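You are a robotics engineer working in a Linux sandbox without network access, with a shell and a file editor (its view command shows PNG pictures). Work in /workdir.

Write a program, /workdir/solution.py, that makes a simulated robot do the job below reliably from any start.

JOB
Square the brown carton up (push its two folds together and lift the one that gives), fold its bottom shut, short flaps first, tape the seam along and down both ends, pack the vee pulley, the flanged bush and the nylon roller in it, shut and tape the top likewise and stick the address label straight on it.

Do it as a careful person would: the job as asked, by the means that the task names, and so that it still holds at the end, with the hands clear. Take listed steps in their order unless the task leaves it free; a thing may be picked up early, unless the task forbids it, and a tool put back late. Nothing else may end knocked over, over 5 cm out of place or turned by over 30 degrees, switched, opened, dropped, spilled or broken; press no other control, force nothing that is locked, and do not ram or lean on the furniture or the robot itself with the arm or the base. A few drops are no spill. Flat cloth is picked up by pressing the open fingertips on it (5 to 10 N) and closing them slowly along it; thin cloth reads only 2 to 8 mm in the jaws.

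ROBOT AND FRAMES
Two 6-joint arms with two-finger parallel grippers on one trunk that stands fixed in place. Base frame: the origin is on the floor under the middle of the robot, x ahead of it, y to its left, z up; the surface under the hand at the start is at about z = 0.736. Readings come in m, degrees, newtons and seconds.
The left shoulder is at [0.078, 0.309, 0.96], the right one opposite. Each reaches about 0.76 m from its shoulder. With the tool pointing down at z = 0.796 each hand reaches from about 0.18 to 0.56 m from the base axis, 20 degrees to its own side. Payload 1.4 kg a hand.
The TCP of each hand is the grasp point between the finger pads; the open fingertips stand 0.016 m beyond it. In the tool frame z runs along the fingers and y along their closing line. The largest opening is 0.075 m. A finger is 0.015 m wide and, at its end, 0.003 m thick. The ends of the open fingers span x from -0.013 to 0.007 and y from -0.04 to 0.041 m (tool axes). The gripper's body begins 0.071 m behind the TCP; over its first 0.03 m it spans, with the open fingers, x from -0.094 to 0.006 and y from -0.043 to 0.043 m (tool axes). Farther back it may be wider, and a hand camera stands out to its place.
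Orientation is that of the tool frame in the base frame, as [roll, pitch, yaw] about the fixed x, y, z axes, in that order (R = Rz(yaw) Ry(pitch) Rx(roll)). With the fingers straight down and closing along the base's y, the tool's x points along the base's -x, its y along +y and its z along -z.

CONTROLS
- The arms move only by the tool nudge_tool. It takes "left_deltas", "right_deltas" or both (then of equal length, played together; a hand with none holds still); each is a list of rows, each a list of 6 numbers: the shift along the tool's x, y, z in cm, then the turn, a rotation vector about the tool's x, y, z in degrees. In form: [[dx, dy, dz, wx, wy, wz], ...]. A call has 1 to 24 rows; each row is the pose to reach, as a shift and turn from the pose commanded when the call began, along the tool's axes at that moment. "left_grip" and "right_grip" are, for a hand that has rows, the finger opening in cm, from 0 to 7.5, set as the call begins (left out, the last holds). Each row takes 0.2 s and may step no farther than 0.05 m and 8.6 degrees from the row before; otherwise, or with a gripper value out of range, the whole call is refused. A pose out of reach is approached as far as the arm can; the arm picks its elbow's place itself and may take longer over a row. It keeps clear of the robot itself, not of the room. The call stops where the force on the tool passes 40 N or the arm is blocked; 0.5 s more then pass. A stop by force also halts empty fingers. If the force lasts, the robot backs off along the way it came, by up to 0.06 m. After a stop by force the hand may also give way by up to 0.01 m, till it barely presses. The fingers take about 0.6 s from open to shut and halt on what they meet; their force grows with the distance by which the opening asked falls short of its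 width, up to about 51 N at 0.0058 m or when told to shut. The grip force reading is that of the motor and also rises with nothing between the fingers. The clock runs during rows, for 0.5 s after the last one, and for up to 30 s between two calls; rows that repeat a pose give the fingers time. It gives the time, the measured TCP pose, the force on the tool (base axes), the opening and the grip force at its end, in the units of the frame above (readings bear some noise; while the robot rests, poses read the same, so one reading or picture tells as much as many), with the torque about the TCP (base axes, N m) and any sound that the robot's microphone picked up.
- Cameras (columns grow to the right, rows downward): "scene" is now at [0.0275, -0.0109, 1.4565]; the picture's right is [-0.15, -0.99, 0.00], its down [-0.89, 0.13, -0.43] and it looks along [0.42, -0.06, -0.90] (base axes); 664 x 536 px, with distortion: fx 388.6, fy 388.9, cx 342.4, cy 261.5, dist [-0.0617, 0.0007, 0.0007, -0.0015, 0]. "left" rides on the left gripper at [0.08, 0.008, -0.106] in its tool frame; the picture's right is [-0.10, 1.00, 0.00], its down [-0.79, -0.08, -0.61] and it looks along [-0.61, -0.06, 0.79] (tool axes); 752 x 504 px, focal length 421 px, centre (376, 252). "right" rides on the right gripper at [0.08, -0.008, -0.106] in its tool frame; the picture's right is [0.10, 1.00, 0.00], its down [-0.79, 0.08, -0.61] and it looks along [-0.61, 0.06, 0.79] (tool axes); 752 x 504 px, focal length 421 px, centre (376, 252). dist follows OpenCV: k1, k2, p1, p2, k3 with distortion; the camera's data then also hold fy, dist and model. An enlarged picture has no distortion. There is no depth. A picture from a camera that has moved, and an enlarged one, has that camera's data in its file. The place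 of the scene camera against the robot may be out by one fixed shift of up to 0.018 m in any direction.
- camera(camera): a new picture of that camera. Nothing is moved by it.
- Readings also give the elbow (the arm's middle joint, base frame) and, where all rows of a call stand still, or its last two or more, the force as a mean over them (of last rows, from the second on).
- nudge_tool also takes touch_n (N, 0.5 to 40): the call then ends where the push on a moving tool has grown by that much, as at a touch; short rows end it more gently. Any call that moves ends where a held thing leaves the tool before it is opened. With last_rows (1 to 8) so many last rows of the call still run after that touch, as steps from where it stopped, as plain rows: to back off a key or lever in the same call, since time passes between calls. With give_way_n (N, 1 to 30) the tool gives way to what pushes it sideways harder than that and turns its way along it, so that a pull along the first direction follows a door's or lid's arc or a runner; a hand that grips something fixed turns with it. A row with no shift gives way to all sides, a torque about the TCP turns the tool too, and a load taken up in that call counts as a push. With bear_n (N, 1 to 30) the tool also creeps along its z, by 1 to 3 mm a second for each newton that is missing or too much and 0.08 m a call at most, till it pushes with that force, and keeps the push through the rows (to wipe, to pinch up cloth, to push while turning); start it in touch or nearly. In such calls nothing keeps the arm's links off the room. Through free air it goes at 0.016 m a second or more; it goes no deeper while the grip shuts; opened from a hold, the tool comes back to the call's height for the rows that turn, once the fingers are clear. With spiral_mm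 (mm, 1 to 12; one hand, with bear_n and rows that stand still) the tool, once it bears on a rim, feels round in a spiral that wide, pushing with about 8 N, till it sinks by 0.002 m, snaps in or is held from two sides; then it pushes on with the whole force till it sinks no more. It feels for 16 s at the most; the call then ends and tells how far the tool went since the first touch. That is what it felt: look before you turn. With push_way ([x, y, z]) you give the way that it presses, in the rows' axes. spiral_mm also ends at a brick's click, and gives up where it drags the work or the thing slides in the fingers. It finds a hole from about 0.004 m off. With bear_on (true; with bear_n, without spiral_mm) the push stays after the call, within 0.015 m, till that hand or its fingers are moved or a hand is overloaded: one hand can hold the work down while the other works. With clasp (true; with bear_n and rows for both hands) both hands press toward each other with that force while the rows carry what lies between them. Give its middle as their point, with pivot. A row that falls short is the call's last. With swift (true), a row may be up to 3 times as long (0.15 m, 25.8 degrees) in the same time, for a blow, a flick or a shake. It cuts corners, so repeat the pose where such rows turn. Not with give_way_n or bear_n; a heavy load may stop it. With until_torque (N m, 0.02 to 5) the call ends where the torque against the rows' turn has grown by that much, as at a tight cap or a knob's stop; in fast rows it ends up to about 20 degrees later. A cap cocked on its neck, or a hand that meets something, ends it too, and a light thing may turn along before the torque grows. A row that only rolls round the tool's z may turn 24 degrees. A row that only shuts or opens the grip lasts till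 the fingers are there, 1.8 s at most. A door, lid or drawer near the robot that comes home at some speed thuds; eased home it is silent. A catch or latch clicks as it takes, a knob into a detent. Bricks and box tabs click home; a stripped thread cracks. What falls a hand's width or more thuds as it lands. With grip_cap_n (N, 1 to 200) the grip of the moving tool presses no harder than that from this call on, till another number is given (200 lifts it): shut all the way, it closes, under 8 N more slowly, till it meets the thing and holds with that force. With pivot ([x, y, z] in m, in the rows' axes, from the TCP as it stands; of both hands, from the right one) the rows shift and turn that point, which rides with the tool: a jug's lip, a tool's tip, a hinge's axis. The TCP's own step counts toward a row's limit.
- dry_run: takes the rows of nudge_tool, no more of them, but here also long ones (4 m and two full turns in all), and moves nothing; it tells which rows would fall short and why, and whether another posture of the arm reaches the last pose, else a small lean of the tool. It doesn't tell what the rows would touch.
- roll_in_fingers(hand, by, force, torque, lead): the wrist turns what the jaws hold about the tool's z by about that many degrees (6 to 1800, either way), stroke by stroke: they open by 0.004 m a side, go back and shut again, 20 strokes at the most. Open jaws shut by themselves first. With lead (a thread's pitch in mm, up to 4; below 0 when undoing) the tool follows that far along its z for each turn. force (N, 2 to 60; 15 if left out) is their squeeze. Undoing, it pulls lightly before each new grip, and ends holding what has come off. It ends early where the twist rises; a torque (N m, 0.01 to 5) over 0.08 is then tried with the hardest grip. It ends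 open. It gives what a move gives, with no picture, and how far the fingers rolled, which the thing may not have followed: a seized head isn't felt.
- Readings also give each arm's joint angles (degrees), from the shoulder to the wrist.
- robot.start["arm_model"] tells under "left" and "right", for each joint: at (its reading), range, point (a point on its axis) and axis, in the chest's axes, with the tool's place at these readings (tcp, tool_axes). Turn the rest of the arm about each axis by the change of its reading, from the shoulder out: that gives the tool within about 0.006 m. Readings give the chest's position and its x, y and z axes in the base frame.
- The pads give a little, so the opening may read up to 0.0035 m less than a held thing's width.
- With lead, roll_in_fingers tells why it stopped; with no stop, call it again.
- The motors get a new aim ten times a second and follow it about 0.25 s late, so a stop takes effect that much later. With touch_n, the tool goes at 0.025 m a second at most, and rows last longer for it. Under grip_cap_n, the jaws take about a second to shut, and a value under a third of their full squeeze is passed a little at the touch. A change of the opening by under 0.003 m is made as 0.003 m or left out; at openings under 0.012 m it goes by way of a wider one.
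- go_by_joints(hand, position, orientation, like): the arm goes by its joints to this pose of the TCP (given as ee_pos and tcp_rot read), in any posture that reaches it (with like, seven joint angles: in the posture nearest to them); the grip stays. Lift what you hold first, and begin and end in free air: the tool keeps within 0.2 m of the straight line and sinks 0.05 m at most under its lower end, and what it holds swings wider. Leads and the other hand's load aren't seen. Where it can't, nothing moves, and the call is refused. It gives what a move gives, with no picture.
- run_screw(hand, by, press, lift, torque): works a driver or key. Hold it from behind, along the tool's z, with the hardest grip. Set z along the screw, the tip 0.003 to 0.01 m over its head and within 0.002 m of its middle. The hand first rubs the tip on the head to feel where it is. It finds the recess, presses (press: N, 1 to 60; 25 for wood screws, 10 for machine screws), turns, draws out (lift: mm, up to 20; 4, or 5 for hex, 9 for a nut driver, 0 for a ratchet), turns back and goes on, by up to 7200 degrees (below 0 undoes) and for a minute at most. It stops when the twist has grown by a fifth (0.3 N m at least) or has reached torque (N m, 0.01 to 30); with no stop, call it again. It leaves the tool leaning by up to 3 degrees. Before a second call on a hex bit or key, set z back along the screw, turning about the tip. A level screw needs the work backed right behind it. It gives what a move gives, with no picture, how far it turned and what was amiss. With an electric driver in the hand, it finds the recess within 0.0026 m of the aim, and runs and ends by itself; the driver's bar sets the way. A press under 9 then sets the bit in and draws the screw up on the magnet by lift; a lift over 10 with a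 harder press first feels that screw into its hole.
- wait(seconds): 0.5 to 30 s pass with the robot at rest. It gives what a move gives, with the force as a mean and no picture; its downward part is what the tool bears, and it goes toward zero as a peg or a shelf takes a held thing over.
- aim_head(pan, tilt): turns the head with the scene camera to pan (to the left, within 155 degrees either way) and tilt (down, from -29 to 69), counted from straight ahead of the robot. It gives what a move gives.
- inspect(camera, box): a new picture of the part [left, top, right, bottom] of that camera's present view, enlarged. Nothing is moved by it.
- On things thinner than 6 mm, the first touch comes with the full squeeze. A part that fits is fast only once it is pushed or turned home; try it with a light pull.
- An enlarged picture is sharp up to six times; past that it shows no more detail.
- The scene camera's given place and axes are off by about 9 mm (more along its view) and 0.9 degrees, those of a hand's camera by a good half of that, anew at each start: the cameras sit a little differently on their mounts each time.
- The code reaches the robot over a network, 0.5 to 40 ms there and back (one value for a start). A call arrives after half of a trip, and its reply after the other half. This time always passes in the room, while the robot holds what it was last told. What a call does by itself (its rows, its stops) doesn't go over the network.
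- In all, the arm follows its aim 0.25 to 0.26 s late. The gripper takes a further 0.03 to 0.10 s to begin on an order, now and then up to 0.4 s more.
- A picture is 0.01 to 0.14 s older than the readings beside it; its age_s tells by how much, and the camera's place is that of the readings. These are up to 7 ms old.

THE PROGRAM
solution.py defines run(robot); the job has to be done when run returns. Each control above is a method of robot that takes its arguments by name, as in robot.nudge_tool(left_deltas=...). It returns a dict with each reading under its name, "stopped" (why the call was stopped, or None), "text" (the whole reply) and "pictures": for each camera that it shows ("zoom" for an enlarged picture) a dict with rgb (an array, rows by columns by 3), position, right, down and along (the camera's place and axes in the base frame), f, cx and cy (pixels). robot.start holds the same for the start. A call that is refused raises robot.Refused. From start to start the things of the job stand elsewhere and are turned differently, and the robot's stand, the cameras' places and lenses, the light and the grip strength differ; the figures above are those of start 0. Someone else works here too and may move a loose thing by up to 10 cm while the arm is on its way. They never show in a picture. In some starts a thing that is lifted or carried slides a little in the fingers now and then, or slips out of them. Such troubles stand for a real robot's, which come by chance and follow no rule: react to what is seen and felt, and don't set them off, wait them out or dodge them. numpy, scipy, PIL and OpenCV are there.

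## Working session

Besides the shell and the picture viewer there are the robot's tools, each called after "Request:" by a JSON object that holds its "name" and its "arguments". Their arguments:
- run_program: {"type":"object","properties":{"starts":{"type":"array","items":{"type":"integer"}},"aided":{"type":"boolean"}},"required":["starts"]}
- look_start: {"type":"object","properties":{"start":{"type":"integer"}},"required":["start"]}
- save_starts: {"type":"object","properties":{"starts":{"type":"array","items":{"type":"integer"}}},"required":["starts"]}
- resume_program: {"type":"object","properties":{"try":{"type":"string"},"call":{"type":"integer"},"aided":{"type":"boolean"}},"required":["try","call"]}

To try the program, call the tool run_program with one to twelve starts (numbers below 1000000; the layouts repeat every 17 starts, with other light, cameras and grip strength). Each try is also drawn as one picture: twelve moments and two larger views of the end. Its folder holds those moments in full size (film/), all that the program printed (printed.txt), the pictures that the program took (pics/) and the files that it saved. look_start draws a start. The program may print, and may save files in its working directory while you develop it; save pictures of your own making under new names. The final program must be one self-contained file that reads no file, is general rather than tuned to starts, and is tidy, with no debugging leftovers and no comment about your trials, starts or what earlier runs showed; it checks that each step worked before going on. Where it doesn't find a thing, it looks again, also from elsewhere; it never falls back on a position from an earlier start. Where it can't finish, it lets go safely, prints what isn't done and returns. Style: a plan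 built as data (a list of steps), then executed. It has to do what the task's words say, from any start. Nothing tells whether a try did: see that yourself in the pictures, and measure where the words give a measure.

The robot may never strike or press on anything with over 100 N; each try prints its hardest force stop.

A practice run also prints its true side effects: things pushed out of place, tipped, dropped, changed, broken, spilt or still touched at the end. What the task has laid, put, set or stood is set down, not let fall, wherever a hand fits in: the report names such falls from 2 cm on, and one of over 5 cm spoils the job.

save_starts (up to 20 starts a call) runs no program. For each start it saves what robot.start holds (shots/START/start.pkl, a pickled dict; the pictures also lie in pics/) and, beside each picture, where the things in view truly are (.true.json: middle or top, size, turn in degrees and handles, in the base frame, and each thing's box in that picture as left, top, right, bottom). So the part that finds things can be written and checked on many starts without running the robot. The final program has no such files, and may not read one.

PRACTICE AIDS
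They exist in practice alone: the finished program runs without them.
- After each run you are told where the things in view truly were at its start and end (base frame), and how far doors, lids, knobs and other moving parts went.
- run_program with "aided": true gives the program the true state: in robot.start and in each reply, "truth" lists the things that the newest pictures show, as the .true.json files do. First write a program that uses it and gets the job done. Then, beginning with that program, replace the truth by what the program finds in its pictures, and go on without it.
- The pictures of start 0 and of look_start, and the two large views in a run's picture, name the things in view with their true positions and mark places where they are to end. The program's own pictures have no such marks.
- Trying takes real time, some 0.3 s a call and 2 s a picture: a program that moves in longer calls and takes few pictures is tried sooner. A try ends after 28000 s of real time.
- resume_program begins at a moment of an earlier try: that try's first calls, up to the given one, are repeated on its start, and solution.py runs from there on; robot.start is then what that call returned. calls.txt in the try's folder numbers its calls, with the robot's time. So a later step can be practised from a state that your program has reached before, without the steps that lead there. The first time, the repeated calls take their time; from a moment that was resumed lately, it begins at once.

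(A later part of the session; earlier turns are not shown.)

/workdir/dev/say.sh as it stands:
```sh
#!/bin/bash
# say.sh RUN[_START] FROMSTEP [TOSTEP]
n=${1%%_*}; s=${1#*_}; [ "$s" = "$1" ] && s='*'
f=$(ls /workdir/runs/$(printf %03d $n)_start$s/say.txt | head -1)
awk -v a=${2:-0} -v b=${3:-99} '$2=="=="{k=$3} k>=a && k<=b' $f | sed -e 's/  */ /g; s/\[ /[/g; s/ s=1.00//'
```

```bash
cd /workdir && cat src/turn.py src/pack.py src/label.py; cat dev/debug.py; cat dev/build.py
```

```text
# ---------------------------------------------------------------- turning the carton over


def tip_over(job, place, seam):
    """Clasp the carton by its long walls and roll it a quarter turn away from the robot."""
    rig, carton = job.rig, job.carton
    level = frame(UP, cross(carton.w, UP))
    swing = wrap(seam - azimuth(level[:, 0]))
    spot = -0.012 * EZ - 0.025 * level[:, 0] @ carton.axes

    def rolled(share, clear):
        axes = turn(UP, share * swing) @ turn(carton.w, 90 * share) @ carton.axes
        return carton.but(centre=carton.centre + share * (place - carton.centre), axes=axes).resting(job.table + clear)

    def at(hand, share, clear, squeeze, out=0.0):
        moved = rolled(share, clear)
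        ahead = turn(UP, share * swing) @ level @ [cos(15 + 80 * share), 0, -sin(15 + 80 * share)]
        inward = -hand.side * moved.w
        tool = frame(ahead * cos(38) + inward * sin(38), cross(moved.w, ahead))
        return Goal(moved.centre + moved.axes @ spot - (carton.SHORT / 2 + 0.003 + out) * inward, oriented(tool, 0.3), force=squeeze * inward)

    stages = [(0, 0, 0, 0.035), (0, 0, 0), (0, 0, 7), (0, 0.025, 7)] + [(share, 0.025, 7) for share in (0.25, 0.5, 0.75, 1)]
    stages += [(1, -0.004, 7), (1, 0, 0), (1, 0.005, 0, 0.035)]
    ways = {h: rig.plan(h, [at(h, *stage) for stage in stages], job.room("carton"), gap=0) for h in rig.hands}
    job.approach(ways, 0)
    rig.follow(legs(ways, 1, 3), step=0.01)
    st(job, "clasped")  #D
    rig.follow(legs(ways, 3, 9), step=0.015, swing=4)
    st(job, "down", True)  #D
    rig.follow(legs(ways, 9), step=0.01)
    job.carton = rolled(1, 0)
    job.park()
    job.see_carton(skew=False)


def turn_over(job):
    goal = job.upright
    tip_over(job, goal.centre, azimuth(goal.u) + 20)
    tip_over(job, goal.centre, azimuth(goal.u))
    job.carton = job.carton.other_end()
# ---------------------------------------------------------------- the parts


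def part_goal(part, foot, facing, lean):
    """The left hand round a part, facing that azimuth and leaning back by that many degrees."""
    tool = turn(UP, facing) @ frame([sin(lean), 0, -cos(lean)], -EX)
    return Goal(foot + part.hold * UP, oriented(tool, 0.8), [(EY, UP, 2.0)], local=Part.PADS)


def way_down(job, name, foot, lean):
    """A way for the open left hand down onto a part that stands there."""
    hand = job.rig.left

    def facing(aside):
        goals = [part_goal(PARTS[name], foot + height * UP, azimuth(foot - hand.arm.point[0]) + aside, lean) for height in (0.07, 0.035, 0)]
        way = job.rig.plan(hand, goals, job.room(name, sunk=0.006), gap=OPEN, tips=True, margin=0.005)
        if abs(np.degrees(np.arccos(-hand.arm.fk(way[-1])[1][2, 2])) - lean) > 5:
            raise Failed("the wrist does not bend so far")
        return way

    return first_that_works(facing, [(aside,) for aside in (0, 30, -30, 60, -60)], f"the {name} is out of reach")


def pick(job, name, lean):
    rig, hand, part = job.rig, job.rig.left, job.things[name]
    job.approach({hand: way_down(job, name, part.foot, lean)}, OPEN)
    if np.linalg.norm(job.see_part(name, hand).foot - part.foot) > 0.015:
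        raise Failed(f"the {name} has been moved")
    way = way_down(job, name, job.things[name].foot, lean)
    rig.follow({hand: way}, step=0.015)
    rig.grip(hand, 0, grip_cap_n=40)
    say("gap", hand.gap)  #D
    if abs(hand.gap - part.width) > 0.005:
        raise Failed(f"the fingers missed the {name}")
    hand.carry(name, [(*Part.PADS, part.radius)])
    rig.follow({hand: way[1::-1]}, step=0.02)


def put(job, way):
    """Lower the part along the way, let it go and come back."""
    rig, hand = job.rig, job.rig.left
    job.approach({hand: way})
    if hand.gap < 0.01:
        raise Failed(f"the {hand.holds} has slipped out")
    rig.follow({hand: way[1:]}, step=0.015)
    part_note(job, hand.holds)  #D
    rig.grip(hand, min(OPEN, hand.gap + 0.014))
    part_note(job, hand.holds)  #D
    hand.carry()
    rig.follow({hand: way[-2::-1]}, step=0.02)


def elbow_room(job, points):
    """How far points on the table lie outside the room that the work on the carton takes."""
    goal = job.upright
    room = [ball(goal.centre - 0.12 * UP, 0.23), ball(goal.centre - 0.12 * UP - 0.17 * goal.u, 0.14)]
    if job.carton.skew < 20:
        room += [box(c.centre, c.axes, [0.18, 0, 0.123], 0.06) for c in (dragged(job.carton, job.flat, share) for share in (0, 0.5, 1))]
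    return Obstacles(room).gaps(points).min(axis=-1)


def put_aside(job, name):
    """Move a part to a free spot from which it is easily taken again."""
    spots = Chart(job.table, 0.02, (0.6, 0.24), (0.3, 0)).points.reshape(-1, 3)
    others = Obstacles([b for key, thing in job.things.items() if key not in (name, "carton") for b in thing.boxes()])
    reach = np.linalg.norm((spots - job.rig.left.arm.point[0])[:, :2], axis=1)
    inset = np.array([job.inset(spot) for spot in spots])
    merit = np.min([elbow_room(job, spots), others.gaps(spots + 0.015 * UP).min(axis=1) - 0.06, 3 * (inset - 0.04), 0.5 - reach, reach - 0.27], axis=0)
    ranked = spots[np.argsort(-np.minimum(merit, 0.005) + 0.02 * inset)[:4]]

    def ways(spot, lean):
        way_down(job, name, job.things[name].foot, lean)
        return spot, lean, way_down(job, name, spot, lean)

    spot, lean, way = first_that_works(ways, [(spot, lean) for spot in ranked for lean in (30, 45, 10, 60)], f"the {name} is out of reach")
    pick(job, name, lean)
    put(job, way)
    job.things[name] = PARTS[name].placed(spot)
    job.see_part(name, job.rig.left)


def make_room(job):
    """Move the parts out of the carton's way, the nearest first."""
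    for name in sorted(PARTS, key=lambda name: np.linalg.norm(job.things[name].foot - job.rig.left.arm.point[0])):
        if elbow_room(job, job.things[name].foot) < -0.01:
            put_aside(job, name)


def pack(job, name, along, lean):
    """Stand a part on the carton's floor, so far along the seam from the middle."""
    rig, hand = job.rig, job.rig.left
    part = job.see_part(name)
    try:
        way_down(job, name, part.foot, lean)
    except Failed:
        put_aside(job, name)
    pick(job, name, lean)
    carton = job.carton
    floor = carton.centre - (Carton.TALL / 2 - 0.006) * UP
    stages = [(along - 0.025, 0.2), (along - 0.02, 0.14), (along - 0.008, 0.08), (along, 0.04), (along, 0)]
    goals = [part_goal(part, floor + at * carton.u + height * UP, azimuth(carton.u), lean) for at, height in stages]
    put(job, rig.plan(hand, goals, job.room("carton"), gap=part.width))
    job.things[name] = part.placed(floor + along * carton.u)
    job.see_part(name, hand)
    del job.things[name]
    job.park()
    job.see_carton()
# ---------------------------------------------------------------- the label


def edge_goal(edge, ahead, tilt, forward, height):
    """The fingers at the label's near edge, pointing along it and down by the tilt, one above the other."""
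    return Goal(edge + forward * ahead + height * UP, oriented(frame(ahead * cos(tilt) - UP * sin(tilt), cross(UP, ahead)), 1.0), local=TCP)


def take_label(job):
    rig, left, label = job.rig, job.rig.left, job.see_label()
    edge = label.at([-Label.LENGTH / 2, 0, Label.HEIGHT])
    stages = (-0.05, 0.015), (0, 0), (-0.01, 0.02), (-0.03, 0.05), (-0.05, 0.11)
    way = rig.plan(left, [edge_goal(edge, label.axes[:, 0], 15, *stage) for stage in stages], job.room("label"), gap=0.03)
    job.approach({left: way}, 0.03)
    rig.follow({left: way[1:2]}, step=0.01)
    rig.grip(left, 0, grip_cap_n=200)
    rig.follow({left: way[2:]}, step=0.007)
    down = left.arm.fk(left.q)[1].T @ -UP
    left.carry(None, [(*(0.04 * EZ + 0.005 * down), 0.03), (*(0.075 * EZ + 0.02 * down), 0.03)])
    st(job, "label taken", "left")  #D


def stick_label(job):
    """Lay the label along the seam on the middle of a long flap, and dab it down with the other hand."""
    rig, (left, right), carton = job.rig, job.rig.hands, job.see_carton(skew=False)
    middle = carton.rim + 0.035 * carton.w + Carton.BOARD / 2 * UP
    stages = (0, 0.11), (0.02, 0.06), (0.008, 0.035), (0.002, 0.012), (0.002, 0.018), (-0.03, 0.018), (-0.06, 0.06)
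    way = rig.plan(left, [edge_goal(middle - Label.LENGTH / 2 * carton.u, carton.u, 30, *stage) for stage in stages], job.room("carton"), gap=0)
    spots = [(0.025, 0)] + [(along, across) for along in (0, -0.035, 0.035) for across in (-0.015, 0.015)]
    goals = [fingertip(middle + carton.axes @ [*spot, height], carton.w, 20, -carton.w, -press * UP, 0.4)
             for spot in spots for height, press in ((0.03, 0), (0.002, 0), (0.002, 4), (0.002, 0), (0.03, 0))]
    dabs = rig.plan(right, goals, job.room("carton"), gap=0)
    take_label(job)
    job.approach({left: way})
    rig.follow({left: way[1:4]}, step=0.008)
    left.carry()
    st(job, "laid", True, 0.3)  #D
    job.approach({right: dabs}, 0)
    rig.follow({right: dabs[1:3]}, step=0.012)
    rig.follow({left: way[4:5]}, grips={left: 0.013}, rest=2)
    rig.follow({left: way[5:]}, step=0.007)
    job.park(left)
    rig.follow({right: dabs[3:]}, step=0.012)
    job.park()
    st(job, "stuck", True, 0.3)  #D
import pickle, json, time, sys
np.set_printoptions(precision=3, suppress=True, linewidth=170)
STD = set("stopped text clock truth pictures".split()) | {"chest position", "chest axes", "head pan, tilt"} | {
    f"{h}_{k}" for h in ("left", "right") for k in ("ee_pos", "tcp_rot", "ft_force", "wrist_torque", "finger_gap", "gripper_force", "joint angles", "elbow")}
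LOG = []
def say(*a):
    LOG.append(f"{SPY.n if SPY else 0} " + " ".join(str(x) for x in a))
    if globals().get("LOUD"): print(LOG[-1])
SPY = None
class Spy:
    def __init__(self, robot, base=0):
        global SPY
        SPY = self
        self._r, self.log, self.Refused, self.n = robot, [], robot.Refused, base
        self.start = dict(robot.start); self.truth, self.fresh, self.states, self.clock = {}, {}, {}, 0
        self._take(self.start)
    def _take(self, r):
        self.clock = r.get("clock", self.clock)
        if r.get("truth"):
            self.fresh = {t["name"]: t for t in r["truth"]}; self.truth.update(self.fresh)
    def __getattr__(self, name):
        if name.startswith("__"): raise AttributeError(name)
        def call(**kw):
            self.n += 1
            r = getattr(self._r, name)(**kw)
            self._take(r)
            for cam, pic in r.get("pictures", {}).items():
                if name in ("camera", "inspect") and not globals().get("DRY"):
                    stem = f"p{self.n:04d}_{kw['camera'][0]}{'z' if cam == 'zoom' else ''}"
                    cv2.imwrite(stem + ".png", np.asarray(pic["rgb"])[..., ::-1], [cv2.IMWRITE_PNG_COMPRESSION, 1])
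                    json.dump({k: np.asarray(v).tolist() for k, v in pic.items() if k != "rgb"}, open(stem + ".json", "w"))
            self.log.append((self.n, name, kw, {k: v for k, v in r.items() if k not in ("pictures", "text")}))
            extra = {k: v for k, v in r.items() if k not in STD and "joints allow" not in k and "stops so" not in k and "mean force" not in k and "stopped in" not in k}
            if name not in ("inspect", "camera") and (extra or r["stopped"]):
                say(f"! {name} stopped={str(r['stopped'])[:90]} {extra}"[:260])
            return r
        return call
    def save(self):
        pickle.dump(self.log, open("log.pkl", "wb")); pickle.dump(self.states, open("states.pkl", "wb")); open("say.txt", "w").write("\n".join(LOG) + "\n")

def freeze(o, memo):
    if isinstance(o, Spy): return ("@robot",)
    if isinstance(o, dict): return ("@dict", [(freeze(k, memo), freeze(v, memo)) for k, v in o.items()])
    if isinstance(o, (list, tuple, set)): return ("@" + type(o).__name__, [freeze(v, memo) for v in o])
    if type(o).__name__ in globals() and hasattr(o, "__dict__"):
        if id(o) in memo: return ("@ref", id(o))
        memo.add(id(o)); d = dict(o.__dict__)
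        if "rgb" in d: d["rgb"] = d["rgb"].shape
        return ("@obj", id(o), type(o).__name__, freeze(d, memo))
    return ("@raw", o)
def thaw(f, memo):
    k = f[0]
    if k == "@robot": return SPY
    if k == "@dict": return {thaw(a, memo): thaw(b, memo) for a, b in f[1]}
    if k in ("@list", "@tuple", "@set"): return {"@list": list, "@tuple": tuple, "@set": set}[k](thaw(v, memo) for v in f[1])
    if k == "@ref": return memo[f[1]]
    if k == "@obj":
        o = memo[f[1]] = globals()[f[2]].__new__(globals()[f[2]]); o.__dict__.update(thaw(f[3], memo))
        if "rgb" in o.__dict__: o.rgb = np.zeros(o.rgb, np.uint8)
        return o
    return f[1]
def step_note(job, index, what):
    SPY.states[index] = (SPY.n, pickle.dumps(freeze(job, set()))); say(f"== {index} {what} t={SPY.clock:.0f}"); SPY.save()
    return index == globals().get("UNTIL")
def begin(robot):
    if "RESUME" not in globals():
        robot = Spy(robot); return robot, Job(robot), 0
    robot = Spy(robot, RESUME[1]); job = thaw(pickle.loads(bytes.fromhex(RESUME[2])), {})
    if not globals().get("DRY"): job.rig.note(robot.start)
    for k, v in globals().get("FRESH", {}).items(): job.__dict__.setdefault(k, v)
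    return robot, job, RESUME[0]
def fail_note(job, trouble):
    import traceback
    say("FAILED", trouble, "<-", " ".join(f.name for f in traceback.extract_tb(trouble.__traceback__)[1:])); SPY.save()
_run = run
def run(robot):
    try: _run(robot)
    finally: SPY.save()

def true_carton(like):
    T = {n[13:]: t for n, t in SPY.fresh.items() if n.startswith("brown carton")}
    old = {n[13:]: t for n, t in SPY.truth.items() if n.startswith("brown carton")}
    th = [t["now"] if "back" not in n else 180 - t["now"] for n, t in list(T.items()) + list(old.items()) if "wall" in n]
    if not th: return None
    th = th[0]; model, names, P = Carton(np.zeros(3), np.eye(3), th), ["front", "right", "back", "left"], []
    for n, t in T.items():
        w = (n or "front wall").split()
        if w[-1] == "wall": P.append((model.wall(names.index(w[0]))[0], t["centre"]))
        if w[-1] == "flap": P.append((model.flap(names.index(w[0]) + 4 * (w[1] == "top"))[0], t["pivot"]))
        if n == "inside": P.append((model.wall(0)[0] + [0, 0.0765, 0.042], t["top"]))
    if len(P) < 3 or np.linalg.svd(np.diff([p[0] for p in P], axis=0))[1][1] < 0.02: return None
    A, B = (np.array(x) for x in zip(*P))
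    axes = Rot.align_vectors(B - B.mean(0), A - A.mean(0))[0].as_matrix(); centre = B.mean(0) - axes @ A.mean(0)
    sides = ["front", "right", "back", "left"]; ends = ["bottom", "top"]
    if axes[:, 2] @ like.n < 0:
        axes = axes * [1, -1, -1]; th = 180 - th; sides = ["back", "right", "front", "left"]; ends = ends[::-1]
    if axes[:, 0] @ like.u < 0:
        axes = axes * [-1, -1, 1]; sides = sides[2:] + sides[:2]
    return Carton(centre, axes, th, [old.get(f"{s} {e} flap", {"now": 0})["now"] for e in ends for s in sides])
def brief(c):
    return f"{c.centre.round(3)} az={azimuth(c.u if abs(c.u[2]) < 0.7 else cross(c.w, UP)):.0f} nz={np.degrees(np.arccos(np.clip(c.n[2], -1, 1))):.0f} th={c.skew:.0f} {c.flaps[:4].round().astype(int)}"
def mm(v): return (1000 * np.asarray(v)).round().astype(int)
def st(job, tag, pic=False, size=0.5):
    c = true_carton(job.carton); L, R = job.rig.hands
    lag = lambda h: mm(job.carton.axes.T @ (h.arm.fk(h.aim)[0] - h.arm.fk(h.q)[0]))
    say(tag, c and brief(c), f"gaps {L.gap*1000:.0f} {R.gap*1000:.0f} lag", lag(L), lag(R))
    if pic and globals().get("PICS"):
        job.eyes.picture(pic) if isinstance(pic, str) else job.eyes.look((c or job.carton).centre + 0.03 * UP, size)
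TRUE_NAMES = {"gun": "red tape gun", "label": "address label"}
def fit_note(job, name, fit, thing, agreement, shown):
    s = f"see {name} a={agreement:.2f} s={shown:.2f} "
    if name == "carton":
        c = true_carton(thing); s += brief(thing)
        if c: s += f" err {mm(thing.centre - c.centre)} {np.degrees(rotvec(thing.axes @ c.axes.T))[2]:.1f} th {thing.skew - c.skew:.0f} fl {(thing.flaps - c.flaps)[:4].round().astype(int)}"
    else:
        t = SPY.fresh.get(TRUE_NAMES.get(name, name)); s += f"{thing.foot.round(3)} {azimuth(thing.axes[:, 0]):.0f}"
        if t: s += f" err {mm((thing.at([0.0965 * (name == 'leaflet'), 0, 0]) - t['centre'])[:2])} {wrap(azimuth(thing.axes[:, 0]) - t['yaw'], 90) * (name not in PARTS):.1f}"
    say(s)
    if fit and not globals().get("DRY"):
        for i, (view, like, unlike) in enumerate(fit.evidence):
            im = view.rgb.copy(); m = view.outline(thing.hulls()) > 0
            im[(like == 0) & (unlike == 0), 2] = 160; im[(like > 0) & ~grown(like, -1)] = 0, 255, 0; im[m & ~grown(m, -1)] = 255, 0, 0
            cv2.imwrite(f"p{SPY.n:04d}_fit{i}.jpg", im[..., ::-1])
def plan_note(hand, planner, Q, miss, depth):
    off = max([np.degrees(np.arccos(np.clip(hand.arm.fk(q)[1] @ a @ b, -1, 1))) for q, g in zip(Q, planner.goals) for a, b, _ in g.along] + [0])
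    if miss > 0.003 or depth > -0.003 or off > 12:
        f = sys._getframe(2)
        while f.f_code.co_name.startswith("<"): f = f.f_back
        say(f"plan {hand.name} in {f.f_code.co_name}: miss {1000*miss:.0f} depth {1000*depth:.0f} off {off:.0f}")
def calib_note(eyes, x, r, ties):
    t = SPY.truth.get("address label")
    say("calib ties", len(ties), "med", np.median(np.abs(r)).round(2), "tips", r[67:75].round(1), "max", np.abs(x).max().round(1), "table err", t and mm(0.74 + 0.007 * x[6] - t["centre"][2] + 0.075))
def gun_note(job, tag, camera, pic=False):
    g, R, c = SPY.fresh.get("red tape gun") or SPY.fresh.get("tape gun"), job.rig.right, job.carton
    t = true_carton(c); s = f"gun {tag} gap {R.gap*1000:.1f} roller {mm(c.axes.T @ (R.place(in_hand(Gun.ROLLER)) - c.rim))}"
    if g and t: s += f" true-FK {mm(t.axes.T @ (g['centre'] - t.centre) - c.axes.T @ (R.place(in_hand(0.029 * UP, camera)) - c.centre))} {brief(t)}"
    say(s)
    if pic and globals().get("PICS"): job.eyes.look(c.rim, 0.45); job.eyes.picture("right")
def part_note(job, name):
    t, c = SPY.fresh.get(name), true_carton(job.carton)
    if t: say(name, t["centre"], "tilt", t["tilt"], c and mm(c.axes.T @ (t["centre"] - c.centre)))
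#!/usr/bin/env python3
"""build.py [final] [RUN_START:STEP] [NAME=VALUE ...] [+extra]  -> solution.py"""
import sys, pickle, glob, re, os
ORDER = "kin motion cam eyes things job survey flat flaps tape turn pack label plan".split()
def source(final=False):
    src = "\n\n".join(open(f"/workdir/src/{f}.py").read() for f in ORDER if os.path.exists(f"/workdir/src/{f}.py"))
    if final:
        return "".join(l.replace("  #F", "") for l in src.splitlines(True) if not l.rstrip().endswith("#D"))
    src = "".join(l for l in src.splitlines(True) if not l.rstrip().endswith("#F"))
    return src + "\n\n" + open("/workdir/dev/debug.py").read()
if __name__ == "__main__":
    src = source("final" in sys.argv)
    for a in sys.argv[1:]:
        if "=" in a: src += a + "\n"
        elif a[0] == "+": src += open(f"/workdir/dev/{a[1:]}.py").read()
        elif ":" in a:
            r, k = a.split(":"); n, _, s = r.partition("_")
            run = sorted(glob.glob(f"/workdir/runs/{int(n):03d}_start{s or '*'}"))[0]
            call, state = pickle.load(open(run + "/states.pkl", "rb"))[int(k)]
            src += f'RESUME = {k}, {call}, "{state.hex()}"\n'
            print("resume", os.path.basename(run), "call", call)
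    open("/workdir/solution.py", "w").write(src)
    exec(compile(src, "solution.py", "exec"), {})
```

```bash
cd /workdir && ls . dev; dev/say.sh 59 225 | cut -c1-200
```

```text
.:
dev
my
pics
runs
shots
solution.py
src
start0

dev:
aid.py
build.py
cam.py
debug.py
devtools.py
dry.py
dry_extra.py
ed.py
fake.py
flaps.py
grain.py
gun.py
kin.py
lay.py
mk.py
model.py
motion.py
off.py
old
pack.py
say.sh
t_place.py
t_tips.py
tile.py
turnover.py
x6.py
```

```bash
cd /workdir && ls runs/059_start1 | tr '\n' ' ' | cut -c1-1500; cat dev/tile.py dev/lay.py dev/ed.py dev/dry.py dev/dry_extra.py
```

```text
calls.txt film film.png log.pkl p0215_sz.json p0215_sz.png p0221_sz.json p0221_sz.png p0227_fit0.jpg p0227_sz.json p0227_sz.png p0234_sz.json p0234_sz.png p0236_sz.json p0236_sz.png p0239_sz.json p0239_sz.png p0247_fit0.jpg p0247_sz.json p0247_sz.png p0253_sz.json p0253_sz.png p0255_sz.json p0255_sz.png p0262_fit0.jpg p0262_sz.json p0262_sz.png p0269_sz.json p0269_sz.png p0271_fit0.jpg p0271_sz.json p0271_sz.png p0273_fit0.jpg p0273_sz.json p0273_sz.png p0281_sz.json p0281_sz.png p0282_r.json p0282_r.png p0287_sz.json p0287_sz.png p0288_r.json p0288_r.png p0293_sz.json p0293_sz.png p0294_r.json p0294_r.png p0302_sz.json p0302_sz.png p0303_r.json p0303_r.png p0307_sz.json p0307_sz.png p0308_r.json p0308_r.png p0312_sz.json p0312_sz.png p0313_r.json p0313_r.png p0325_fit0.jpg p0325_sz.json p0325_sz.png pics printed.txt say.txt solution.py states.pkl 
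#!/usr/bin/env python3
"""tile.py RUN[_START] cols scale [f] [call numbers or a-b ...] -> my/a.png ; f = fit pictures"""
import sys,glob,os
from PIL import Image,ImageDraw
os.path.exists("/workdir/my/a.png") and os.remove("/workdir/my/a.png")
n,_,st=sys.argv[1].partition('_')
n=max(int(x.split('_')[0]) for x in os.listdir('/workdir/runs')) if n=='last' else int(n)
run=sorted(glob.glob(f'/workdir/runs/{n:03d}_start{st or "*"}'))[0]
cols=int(sys.argv[2]);sc=float(sys.argv[3]); args=[a for a in sys.argv[4:] if a!='f']
num=lambda f:int(os.path.basename(f)[1:5])
fs={num(f):f for f in glob.glob(run+'/p[0-9]*.png')}
if 'f' in sys.argv: fs.update({num(f):f for f in glob.glob(run+'/p[0-9]*fit0.jpg')})
sel=[fs[k] for a in args or ['0-9999'] for k in sorted(fs) if int(a.split('-')[0])<=k<=int(a.split('-')[-1])]
ims=[Image.open(f) for f in sel]
w=int(max(i.size[0] for i in ims)*sc);h=int(max(i.size[1] for i in ims)*sc)
W=Image.new('RGB',(w*min(cols,len(ims)),h*((len(ims)+cols-1)//cols)))
for j,(f,im) in enumerate(zip(sel,ims)):
    im=im.resize((int(im.size[0]*sc),int(im.size[1]*sc)),Image.LANCZOS)
    d=ImageDraw.Draw(im);d.rectangle([0,0,62,12],fill='black');d.text((1,0),os.path.basename(f)[:-4],fill='yellow')
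    W.paste(im,((j%cols)*w,(j//cols)*h))
W.save('/workdir/my/a.png');print(run,len(sel),W.size)
import sys, json, glob, pickle
sys.path.insert(0, "/workdir/dev")
import build
exec(compile(build.source(), "src", "exec"))
def layout(s):
    T = {}
    for f in sorted(glob.glob(f"/workdir/shots/{s}/**/*.true.json", recursive=True)):
        d = json.load(open(f)); d = d if isinstance(d, list) else d.get("things", d)
        T.update({t["name"]: t for t in d})
    return T
import os
from PIL import Image
os.path.exists("/workdir/my/a.png") and os.remove("/workdir/my/a.png")
def rundir(r):
    n, _, s = str(r).partition("_")
    return sorted(glob.glob(f"/workdir/runs/{int(n):03d}_start{s or '*'}"))[0]
def state(r, k): return thaw(pickle.loads(pickle.load(open(rundir(r) + "/states.pkl", "rb"))[k][1]), {})
def logof(r): return pickle.load(open(rundir(r) + "/log.pkl", "rb"))
def pic(r, n):
    f = glob.glob(rundir(r) + f"/p{n:04d}_*.png")[0]
    d = json.load(open(f[:-3] + "json")); d["rgb"] = np.array(Image.open(f).convert("RGB")); return d
def save(im, name="a"): Image.fromarray(im).save(f"/workdir/my/{name}.png")
class Replay:
    """Serves one saved picture and the readings before it."""
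    Refused = Exception
    def __init__(self, r, n):
        self.r = [x for k, _, _, x in logof(r) if k == n - 1][0]; self.start = self.r; self.p = pic(r, n); self.t = [x for k, _, _, x in logof(r) if k == n][0]
    def wait(self, **k): return self.r
    def camera(self, camera, **k): return {**self.t, "pictures": {camera: self.p, "zoom": self.p}}
    inspect = camera
def replay(job, r, n):
    global DRY, LOUD
    DRY = LOUD = True; job.robot = job.rig.robot = job.eyes.robot = Spy(Replay(r, n), n - 2); return job
def rep(f, *pairs):
    p = f if "/" in f else f"/workdir/src/{f}.py"; s = open(p).read()
    for a, b in zip(pairs[::2], pairs[1::2]):
        assert s.count(a) == 1, (f, s.count(a), a)
        s = s.replace(a, b)
    open(p, "w").write(s)
def cut(f, start, end, new):
    p = f"/workdir/src/{f}.py"; s = open(p).read(); a = s.index(start); b = s.index(end, a) if end else len(s)
    open(p, "w").write(s[:a] + new + s[b:])
#!/usr/bin/env python3
"""dry.py RUN_START:STEP ... : kinematic stand-in from that step on"""
exec(open("/workdir/dev/lay.py").read())
DRY = True
os.makedirs("/tmp/dry", exist_ok=True); os.chdir("/tmp/dry")
D0 = pickle.load(open("/workdir/shots/6/start.pkl", "rb")); JOBS = []
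class Fake:
    class Refused(Exception): pass
    start = {k: v for k, v in D0.items() if k != "truth"}; t = 0; close = 1
    def __getattr__(self, name):
        def call(**kw):
            job = JOBS[-1]; rig = job.rig; o = {k: v for k, v in self.start.items() if k in STD}; o.update(stopped=None, pictures={})
            if name == "nudge_tool": self.t += 0.5 + 0.2 * max(len(kw.get(h + "_deltas", [])) for h in ("left", "right"))
            if name == "wait": self.t += kw["seconds"]
            o["clock"] = self.t; rig.sounds.append("snap rip"); fr = [f.function for f in __import__("inspect").stack(0)]
            for h in rig.hands:
                if h.opening > 0: h.fake = h.opening
                elif h.name + "_grip" in kw:
                    near = min((np.linalg.norm(h.place() - t.foot), t.width) for t in [t for t in job.things.values() if isinstance(t, Part)] + [PARTS["vee pulley"]])
                    h.fake = 0.022 if "take_gun" in fr else near[1] if "pick" in fr else 0.002
                o[h.name + "_joint angles"] = np.insert(h.aim, 2, 0); o[h.name + "_finger_gap"] = getattr(h, "fake", OPEN)
            d = rig.between(rig.left.aim, rig.right.aim)
            if d < 0.025: say("ARMS CLOSE", mm(d), fr[3:6])
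            return o
        return call
def begin(robot):
    robot = Spy(robot); JOBS.append(state(*ARG)); return robot, JOBS[-1], ARG[1]
Job.see_carton = lambda self, *g, **k: self.carton
Job.see_gun = lambda self, *a, **k: self.things["gun"]
Job.see_label = lambda self, *a, **k: self.things["label"]
Job.see_part = lambda self, name, *a, **k: self.things[name]
find_flat_carton = lambda job: job.carton
st = gun_note = part_note = lambda *a, **k: None
if os.path.exists("/workdir/dev/dry_extra.py"): exec(open("/workdir/dev/dry_extra.py").read())
for a in [a for a in sys.argv[1:] if ":" in a]:
    ARG = a.split(":")[0], int(a.split(":")[1]); LOG.clear(); t = time.time(); f = Fake(); run(f)
    print(a, f"sim {f.t:.0f} cpu {time.time() - t:.0f}", " | ".join(l.split(" ", 1)[1] if "==" not in l else "#" + l.split()[2] for l in LOG if "gap 0" not in l and "facing" not in l))
_b = begin
def begin(robot):
    robot, job, k = _b(robot)
    if k == 2:
        for h in job.rig.hands: h.carry()
        job.gun_home = job.things["gun"]; choose_places(job)
    return robot, job, k
_s = Router.solve
def solve(self):
    r = _s(self)
    if r is None:
        for q, sl in zip((self.start, self.end), self.slack):
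            i = np.argsort(sl.min(axis=1))[:6]; print("router", q.round(), [(int(b), int(sl[b].argmin()), int(1000 * sl[b].min())) for b in i])
    return r
Router.solve = solve
```

```bash
cd /workdir; sed -n '/== 8/,$p' runs/059_start1/say.txt | cut -c1-170; python3 dev/tile.py 59 4 0.5 234-271
```

```text
227 == 8 fold the bottom's long flaps t=412
230 pinched [ 0.416 -0.096  0.873] az=-35 nz=1 th=91 [-2 95 -4 96] gaps 3 55 lag [-1  2 -1] [-2  1  0]
230 plan right in hold_shorts: miss 0 depth -110 off 21
233 holding [ 0.416 -0.097  0.872] az=-35 nz=0 th=91 [ -3 101  -4 103] gaps 2 75 lag [-1  2 -1] [-3  3 -6]
235 32 [ 0.416 -0.097  0.872] az=-36 nz=0 th=91 [ 30 101  -4 103] gaps 3 75 lag [-26  11 -54] [-3  3 -6]
238 80 [ 0.416 -0.097  0.873] az=-35 nz=0 th=91 [80 95 -4 96] gaps 2 75 lag [-21   3 -64] [-2  0 -4]
247 see carton a=0.97 s=0.98 [ 0.419 -0.097  0.871] az=-36 nz=0 th=89 [43 85 -4 85] err [ 3  1 -1] -0.0 th -1 fl [ -2 -10   0 -10]
251 pinched [ 0.415 -0.099  0.872] az=-36 nz=0 th=89 [45 95 -4 96] gaps 3 75 lag [ 1  2 -1] [ 0  2 -1]
252 32 [ 0.415 -0.101  0.872] az=-36 nz=0 th=88 [45 95 31 96] gaps 3 75 lag [-21   7 -42] [ 0  2 -1]
254 80 [ 0.421 -0.138  0.906] az=-39 nz=19 th=88 [46 95 51 96] gaps 3 75 lag [-24  34 -75] [ 0  2 -1]
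262 see carton a=0.99 s=0.99 [ 0.418 -0.106  0.871] az=-34 nz=0 th=92 [45 85 32 85] err [ 2  1 -1] 0.0 th -1 fl [  0 -10  -1 -10]
262 == 9 tape the bottom t=493
268 shut [ 0.406 -0.11   0.875] az=-33 nz=4 th=90 [82 94 30 95] gaps 39 75 lag [-44  42 -70] [ 0  2 -1]
271 see carton a=0.73 s=0.55 [ 0.411 -0.106  0.871] az=-32 nz=0 th=88 [90 90 90 90] err [ 5  3 -4] 0.7 th -2 fl [ 8 -4 60 -5]
273 see gun a=0.77 s=0.97 [ 0.492 -0.558  0.748] 36
277 gun taken gap 21.8 roller [ 412 -225 -118] true-FK [-2  3 17] [ 0.405 -0.112  0.874] az=-33 nz=4 th=89 [83 94 28 95]
280 gun ready gap 21.8 roller [152   1 -35] true-FK [-5 24  0] [ 0.405 -0.114  0.873] az=-33 nz=4 th=89 [83 94 28 95]
283 gun 1 gap 21.8 roller [125  -1 -44] true-FK [-3 23 -1] [ 0.403 -0.113  0.873] az=-33 nz=4 th=90 [83 94 28 95]
284 gun 2 gap 21.8 roller [118   0 -40] true-FK [ 4 22  0] [ 0.4   -0.111  0.873] az=-33 nz=4 th=92 [83 94 28 95]
285 gun 3 gap 21.8 roller [114   0  10] true-FK [ 2 26  0] [ 0.4   -0.111  0.873] az=-33 nz=4 th=92 [83 94 28 95]
286 gun 4 gap 21.8 roller [108  -2  25] true-FK [ 0 28  0] [ 0.4   -0.111  0.873] az=-33 nz=4 th=92 [83 94 28 95]
289 gun 5 gap 21.8 roller [94 -1 21] true-FK [ 0 27  0] [ 0.4   -0.111  0.873] az=-33 nz=4 th=92 [84 94 28 95]
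290 gun 6 gap 21.8 roller [94  0 13] true-FK [ 1 27  1] [ 0.4   -0.112  0.873] az=-33 nz=4 th=92 [88 94 27 96]
291 gun 7 gap 21.8 roller [86  0 11] true-FK [ 3 29  0] [ 0.398 -0.113  0.873] az=-32 nz=5 th=92 [89 94 20 97]
292 gun 8 gap 21.8 roller [85  1 11] true-FK [ 5 30  1] [ 0.398 -0.113  0.873] az=-32 nz=4 th=92 [89 94 20 97]
298 gun 9 gap 21.8 roller [-12  -3  12] true-FK [ 72 -33   3] [ 0.434 -0.012  0.871] az=-75 nz=1 th=92 [90 94 68 96]
299 gun 10 gap 21.8 roller [-67  -2   7] true-FK [ 101 -105    0] [ 0.434 -0.012  0.871] az=-75 nz=1 th=92 [88 94 68 96]
300 gun 11 gap 21.8 roller [-115  -21  -26] true-FK [ 126 -157   -3] [ 0.434 -0.012  0.871] az=-75 nz=1 th=92 [88 94 68 96]
301 gun 12 gap 21.8 roller [-136   -2   -3] true-FK [ 132 -185   -4] [ 0.434 -0.012  0.871] az=-75 nz=1 th=92 [87 94 68 96]
304 gun 13 gap 21.8 roller [-133   -4  -25] true-FK [ 135 -190   -4] [ 0.434 -0.012  0.871] az=-75 nz=1 th=92 [87 94 68 96]
305 gun 14 gap 21.8 roller [-90 -21 -19] true-FK [ 131 -168   -3] [ 0.433 -0.012  0.871] az=-75 nz=1 th=92 [86 94 68 96]
306 gun 15 gap 21.8 roller [-87 -23 -53] true-FK [ 132 -166   -4] [ 0.433 -0.012  0.871] az=-75 nz=1 th=92 [86 94 68 96]
309 gun 16 gap 21.8 roller [-82 -13 -40] true-FK [ 122 -141   -3] [ 0.433 -0.012  0.871] az=-75 nz=1 th=92 [86 94 68 96]
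310 gun 17 gap 21.8 roller [-86  -4 -42] true-FK [ 110 -118   -3] [ 0.433 -0.012  0.871] az=-75 nz=1 th=92 [86 94 68 96]
311 gun 18 gap 21.8 roller [-138    2  -48] true-FK [ 118 -143   -2] [ 0.433 -0.012  0.871] az=-75 nz=1 th=92 [86 94 68 96]
314 gun 19 gap 21.8 roller [-154    1   52] true-FK [ 123 -155   -3] [ 0.433 -0.012  0.871] az=-75 nz=1 th=92 [86 94 68 96]
325 see carton a=0.82 s=0.97 [ 0.459 -0.013  0.871] az=-65 nz=0 th=91 [90 90 90 90] err [ 6  0 -2] -0.7 th 0 fl [37 -4 51 -6]
325 FAILED no tape was cut <- tape_seam
/workdir/runs/059_start1 9 (1328, 804)
```

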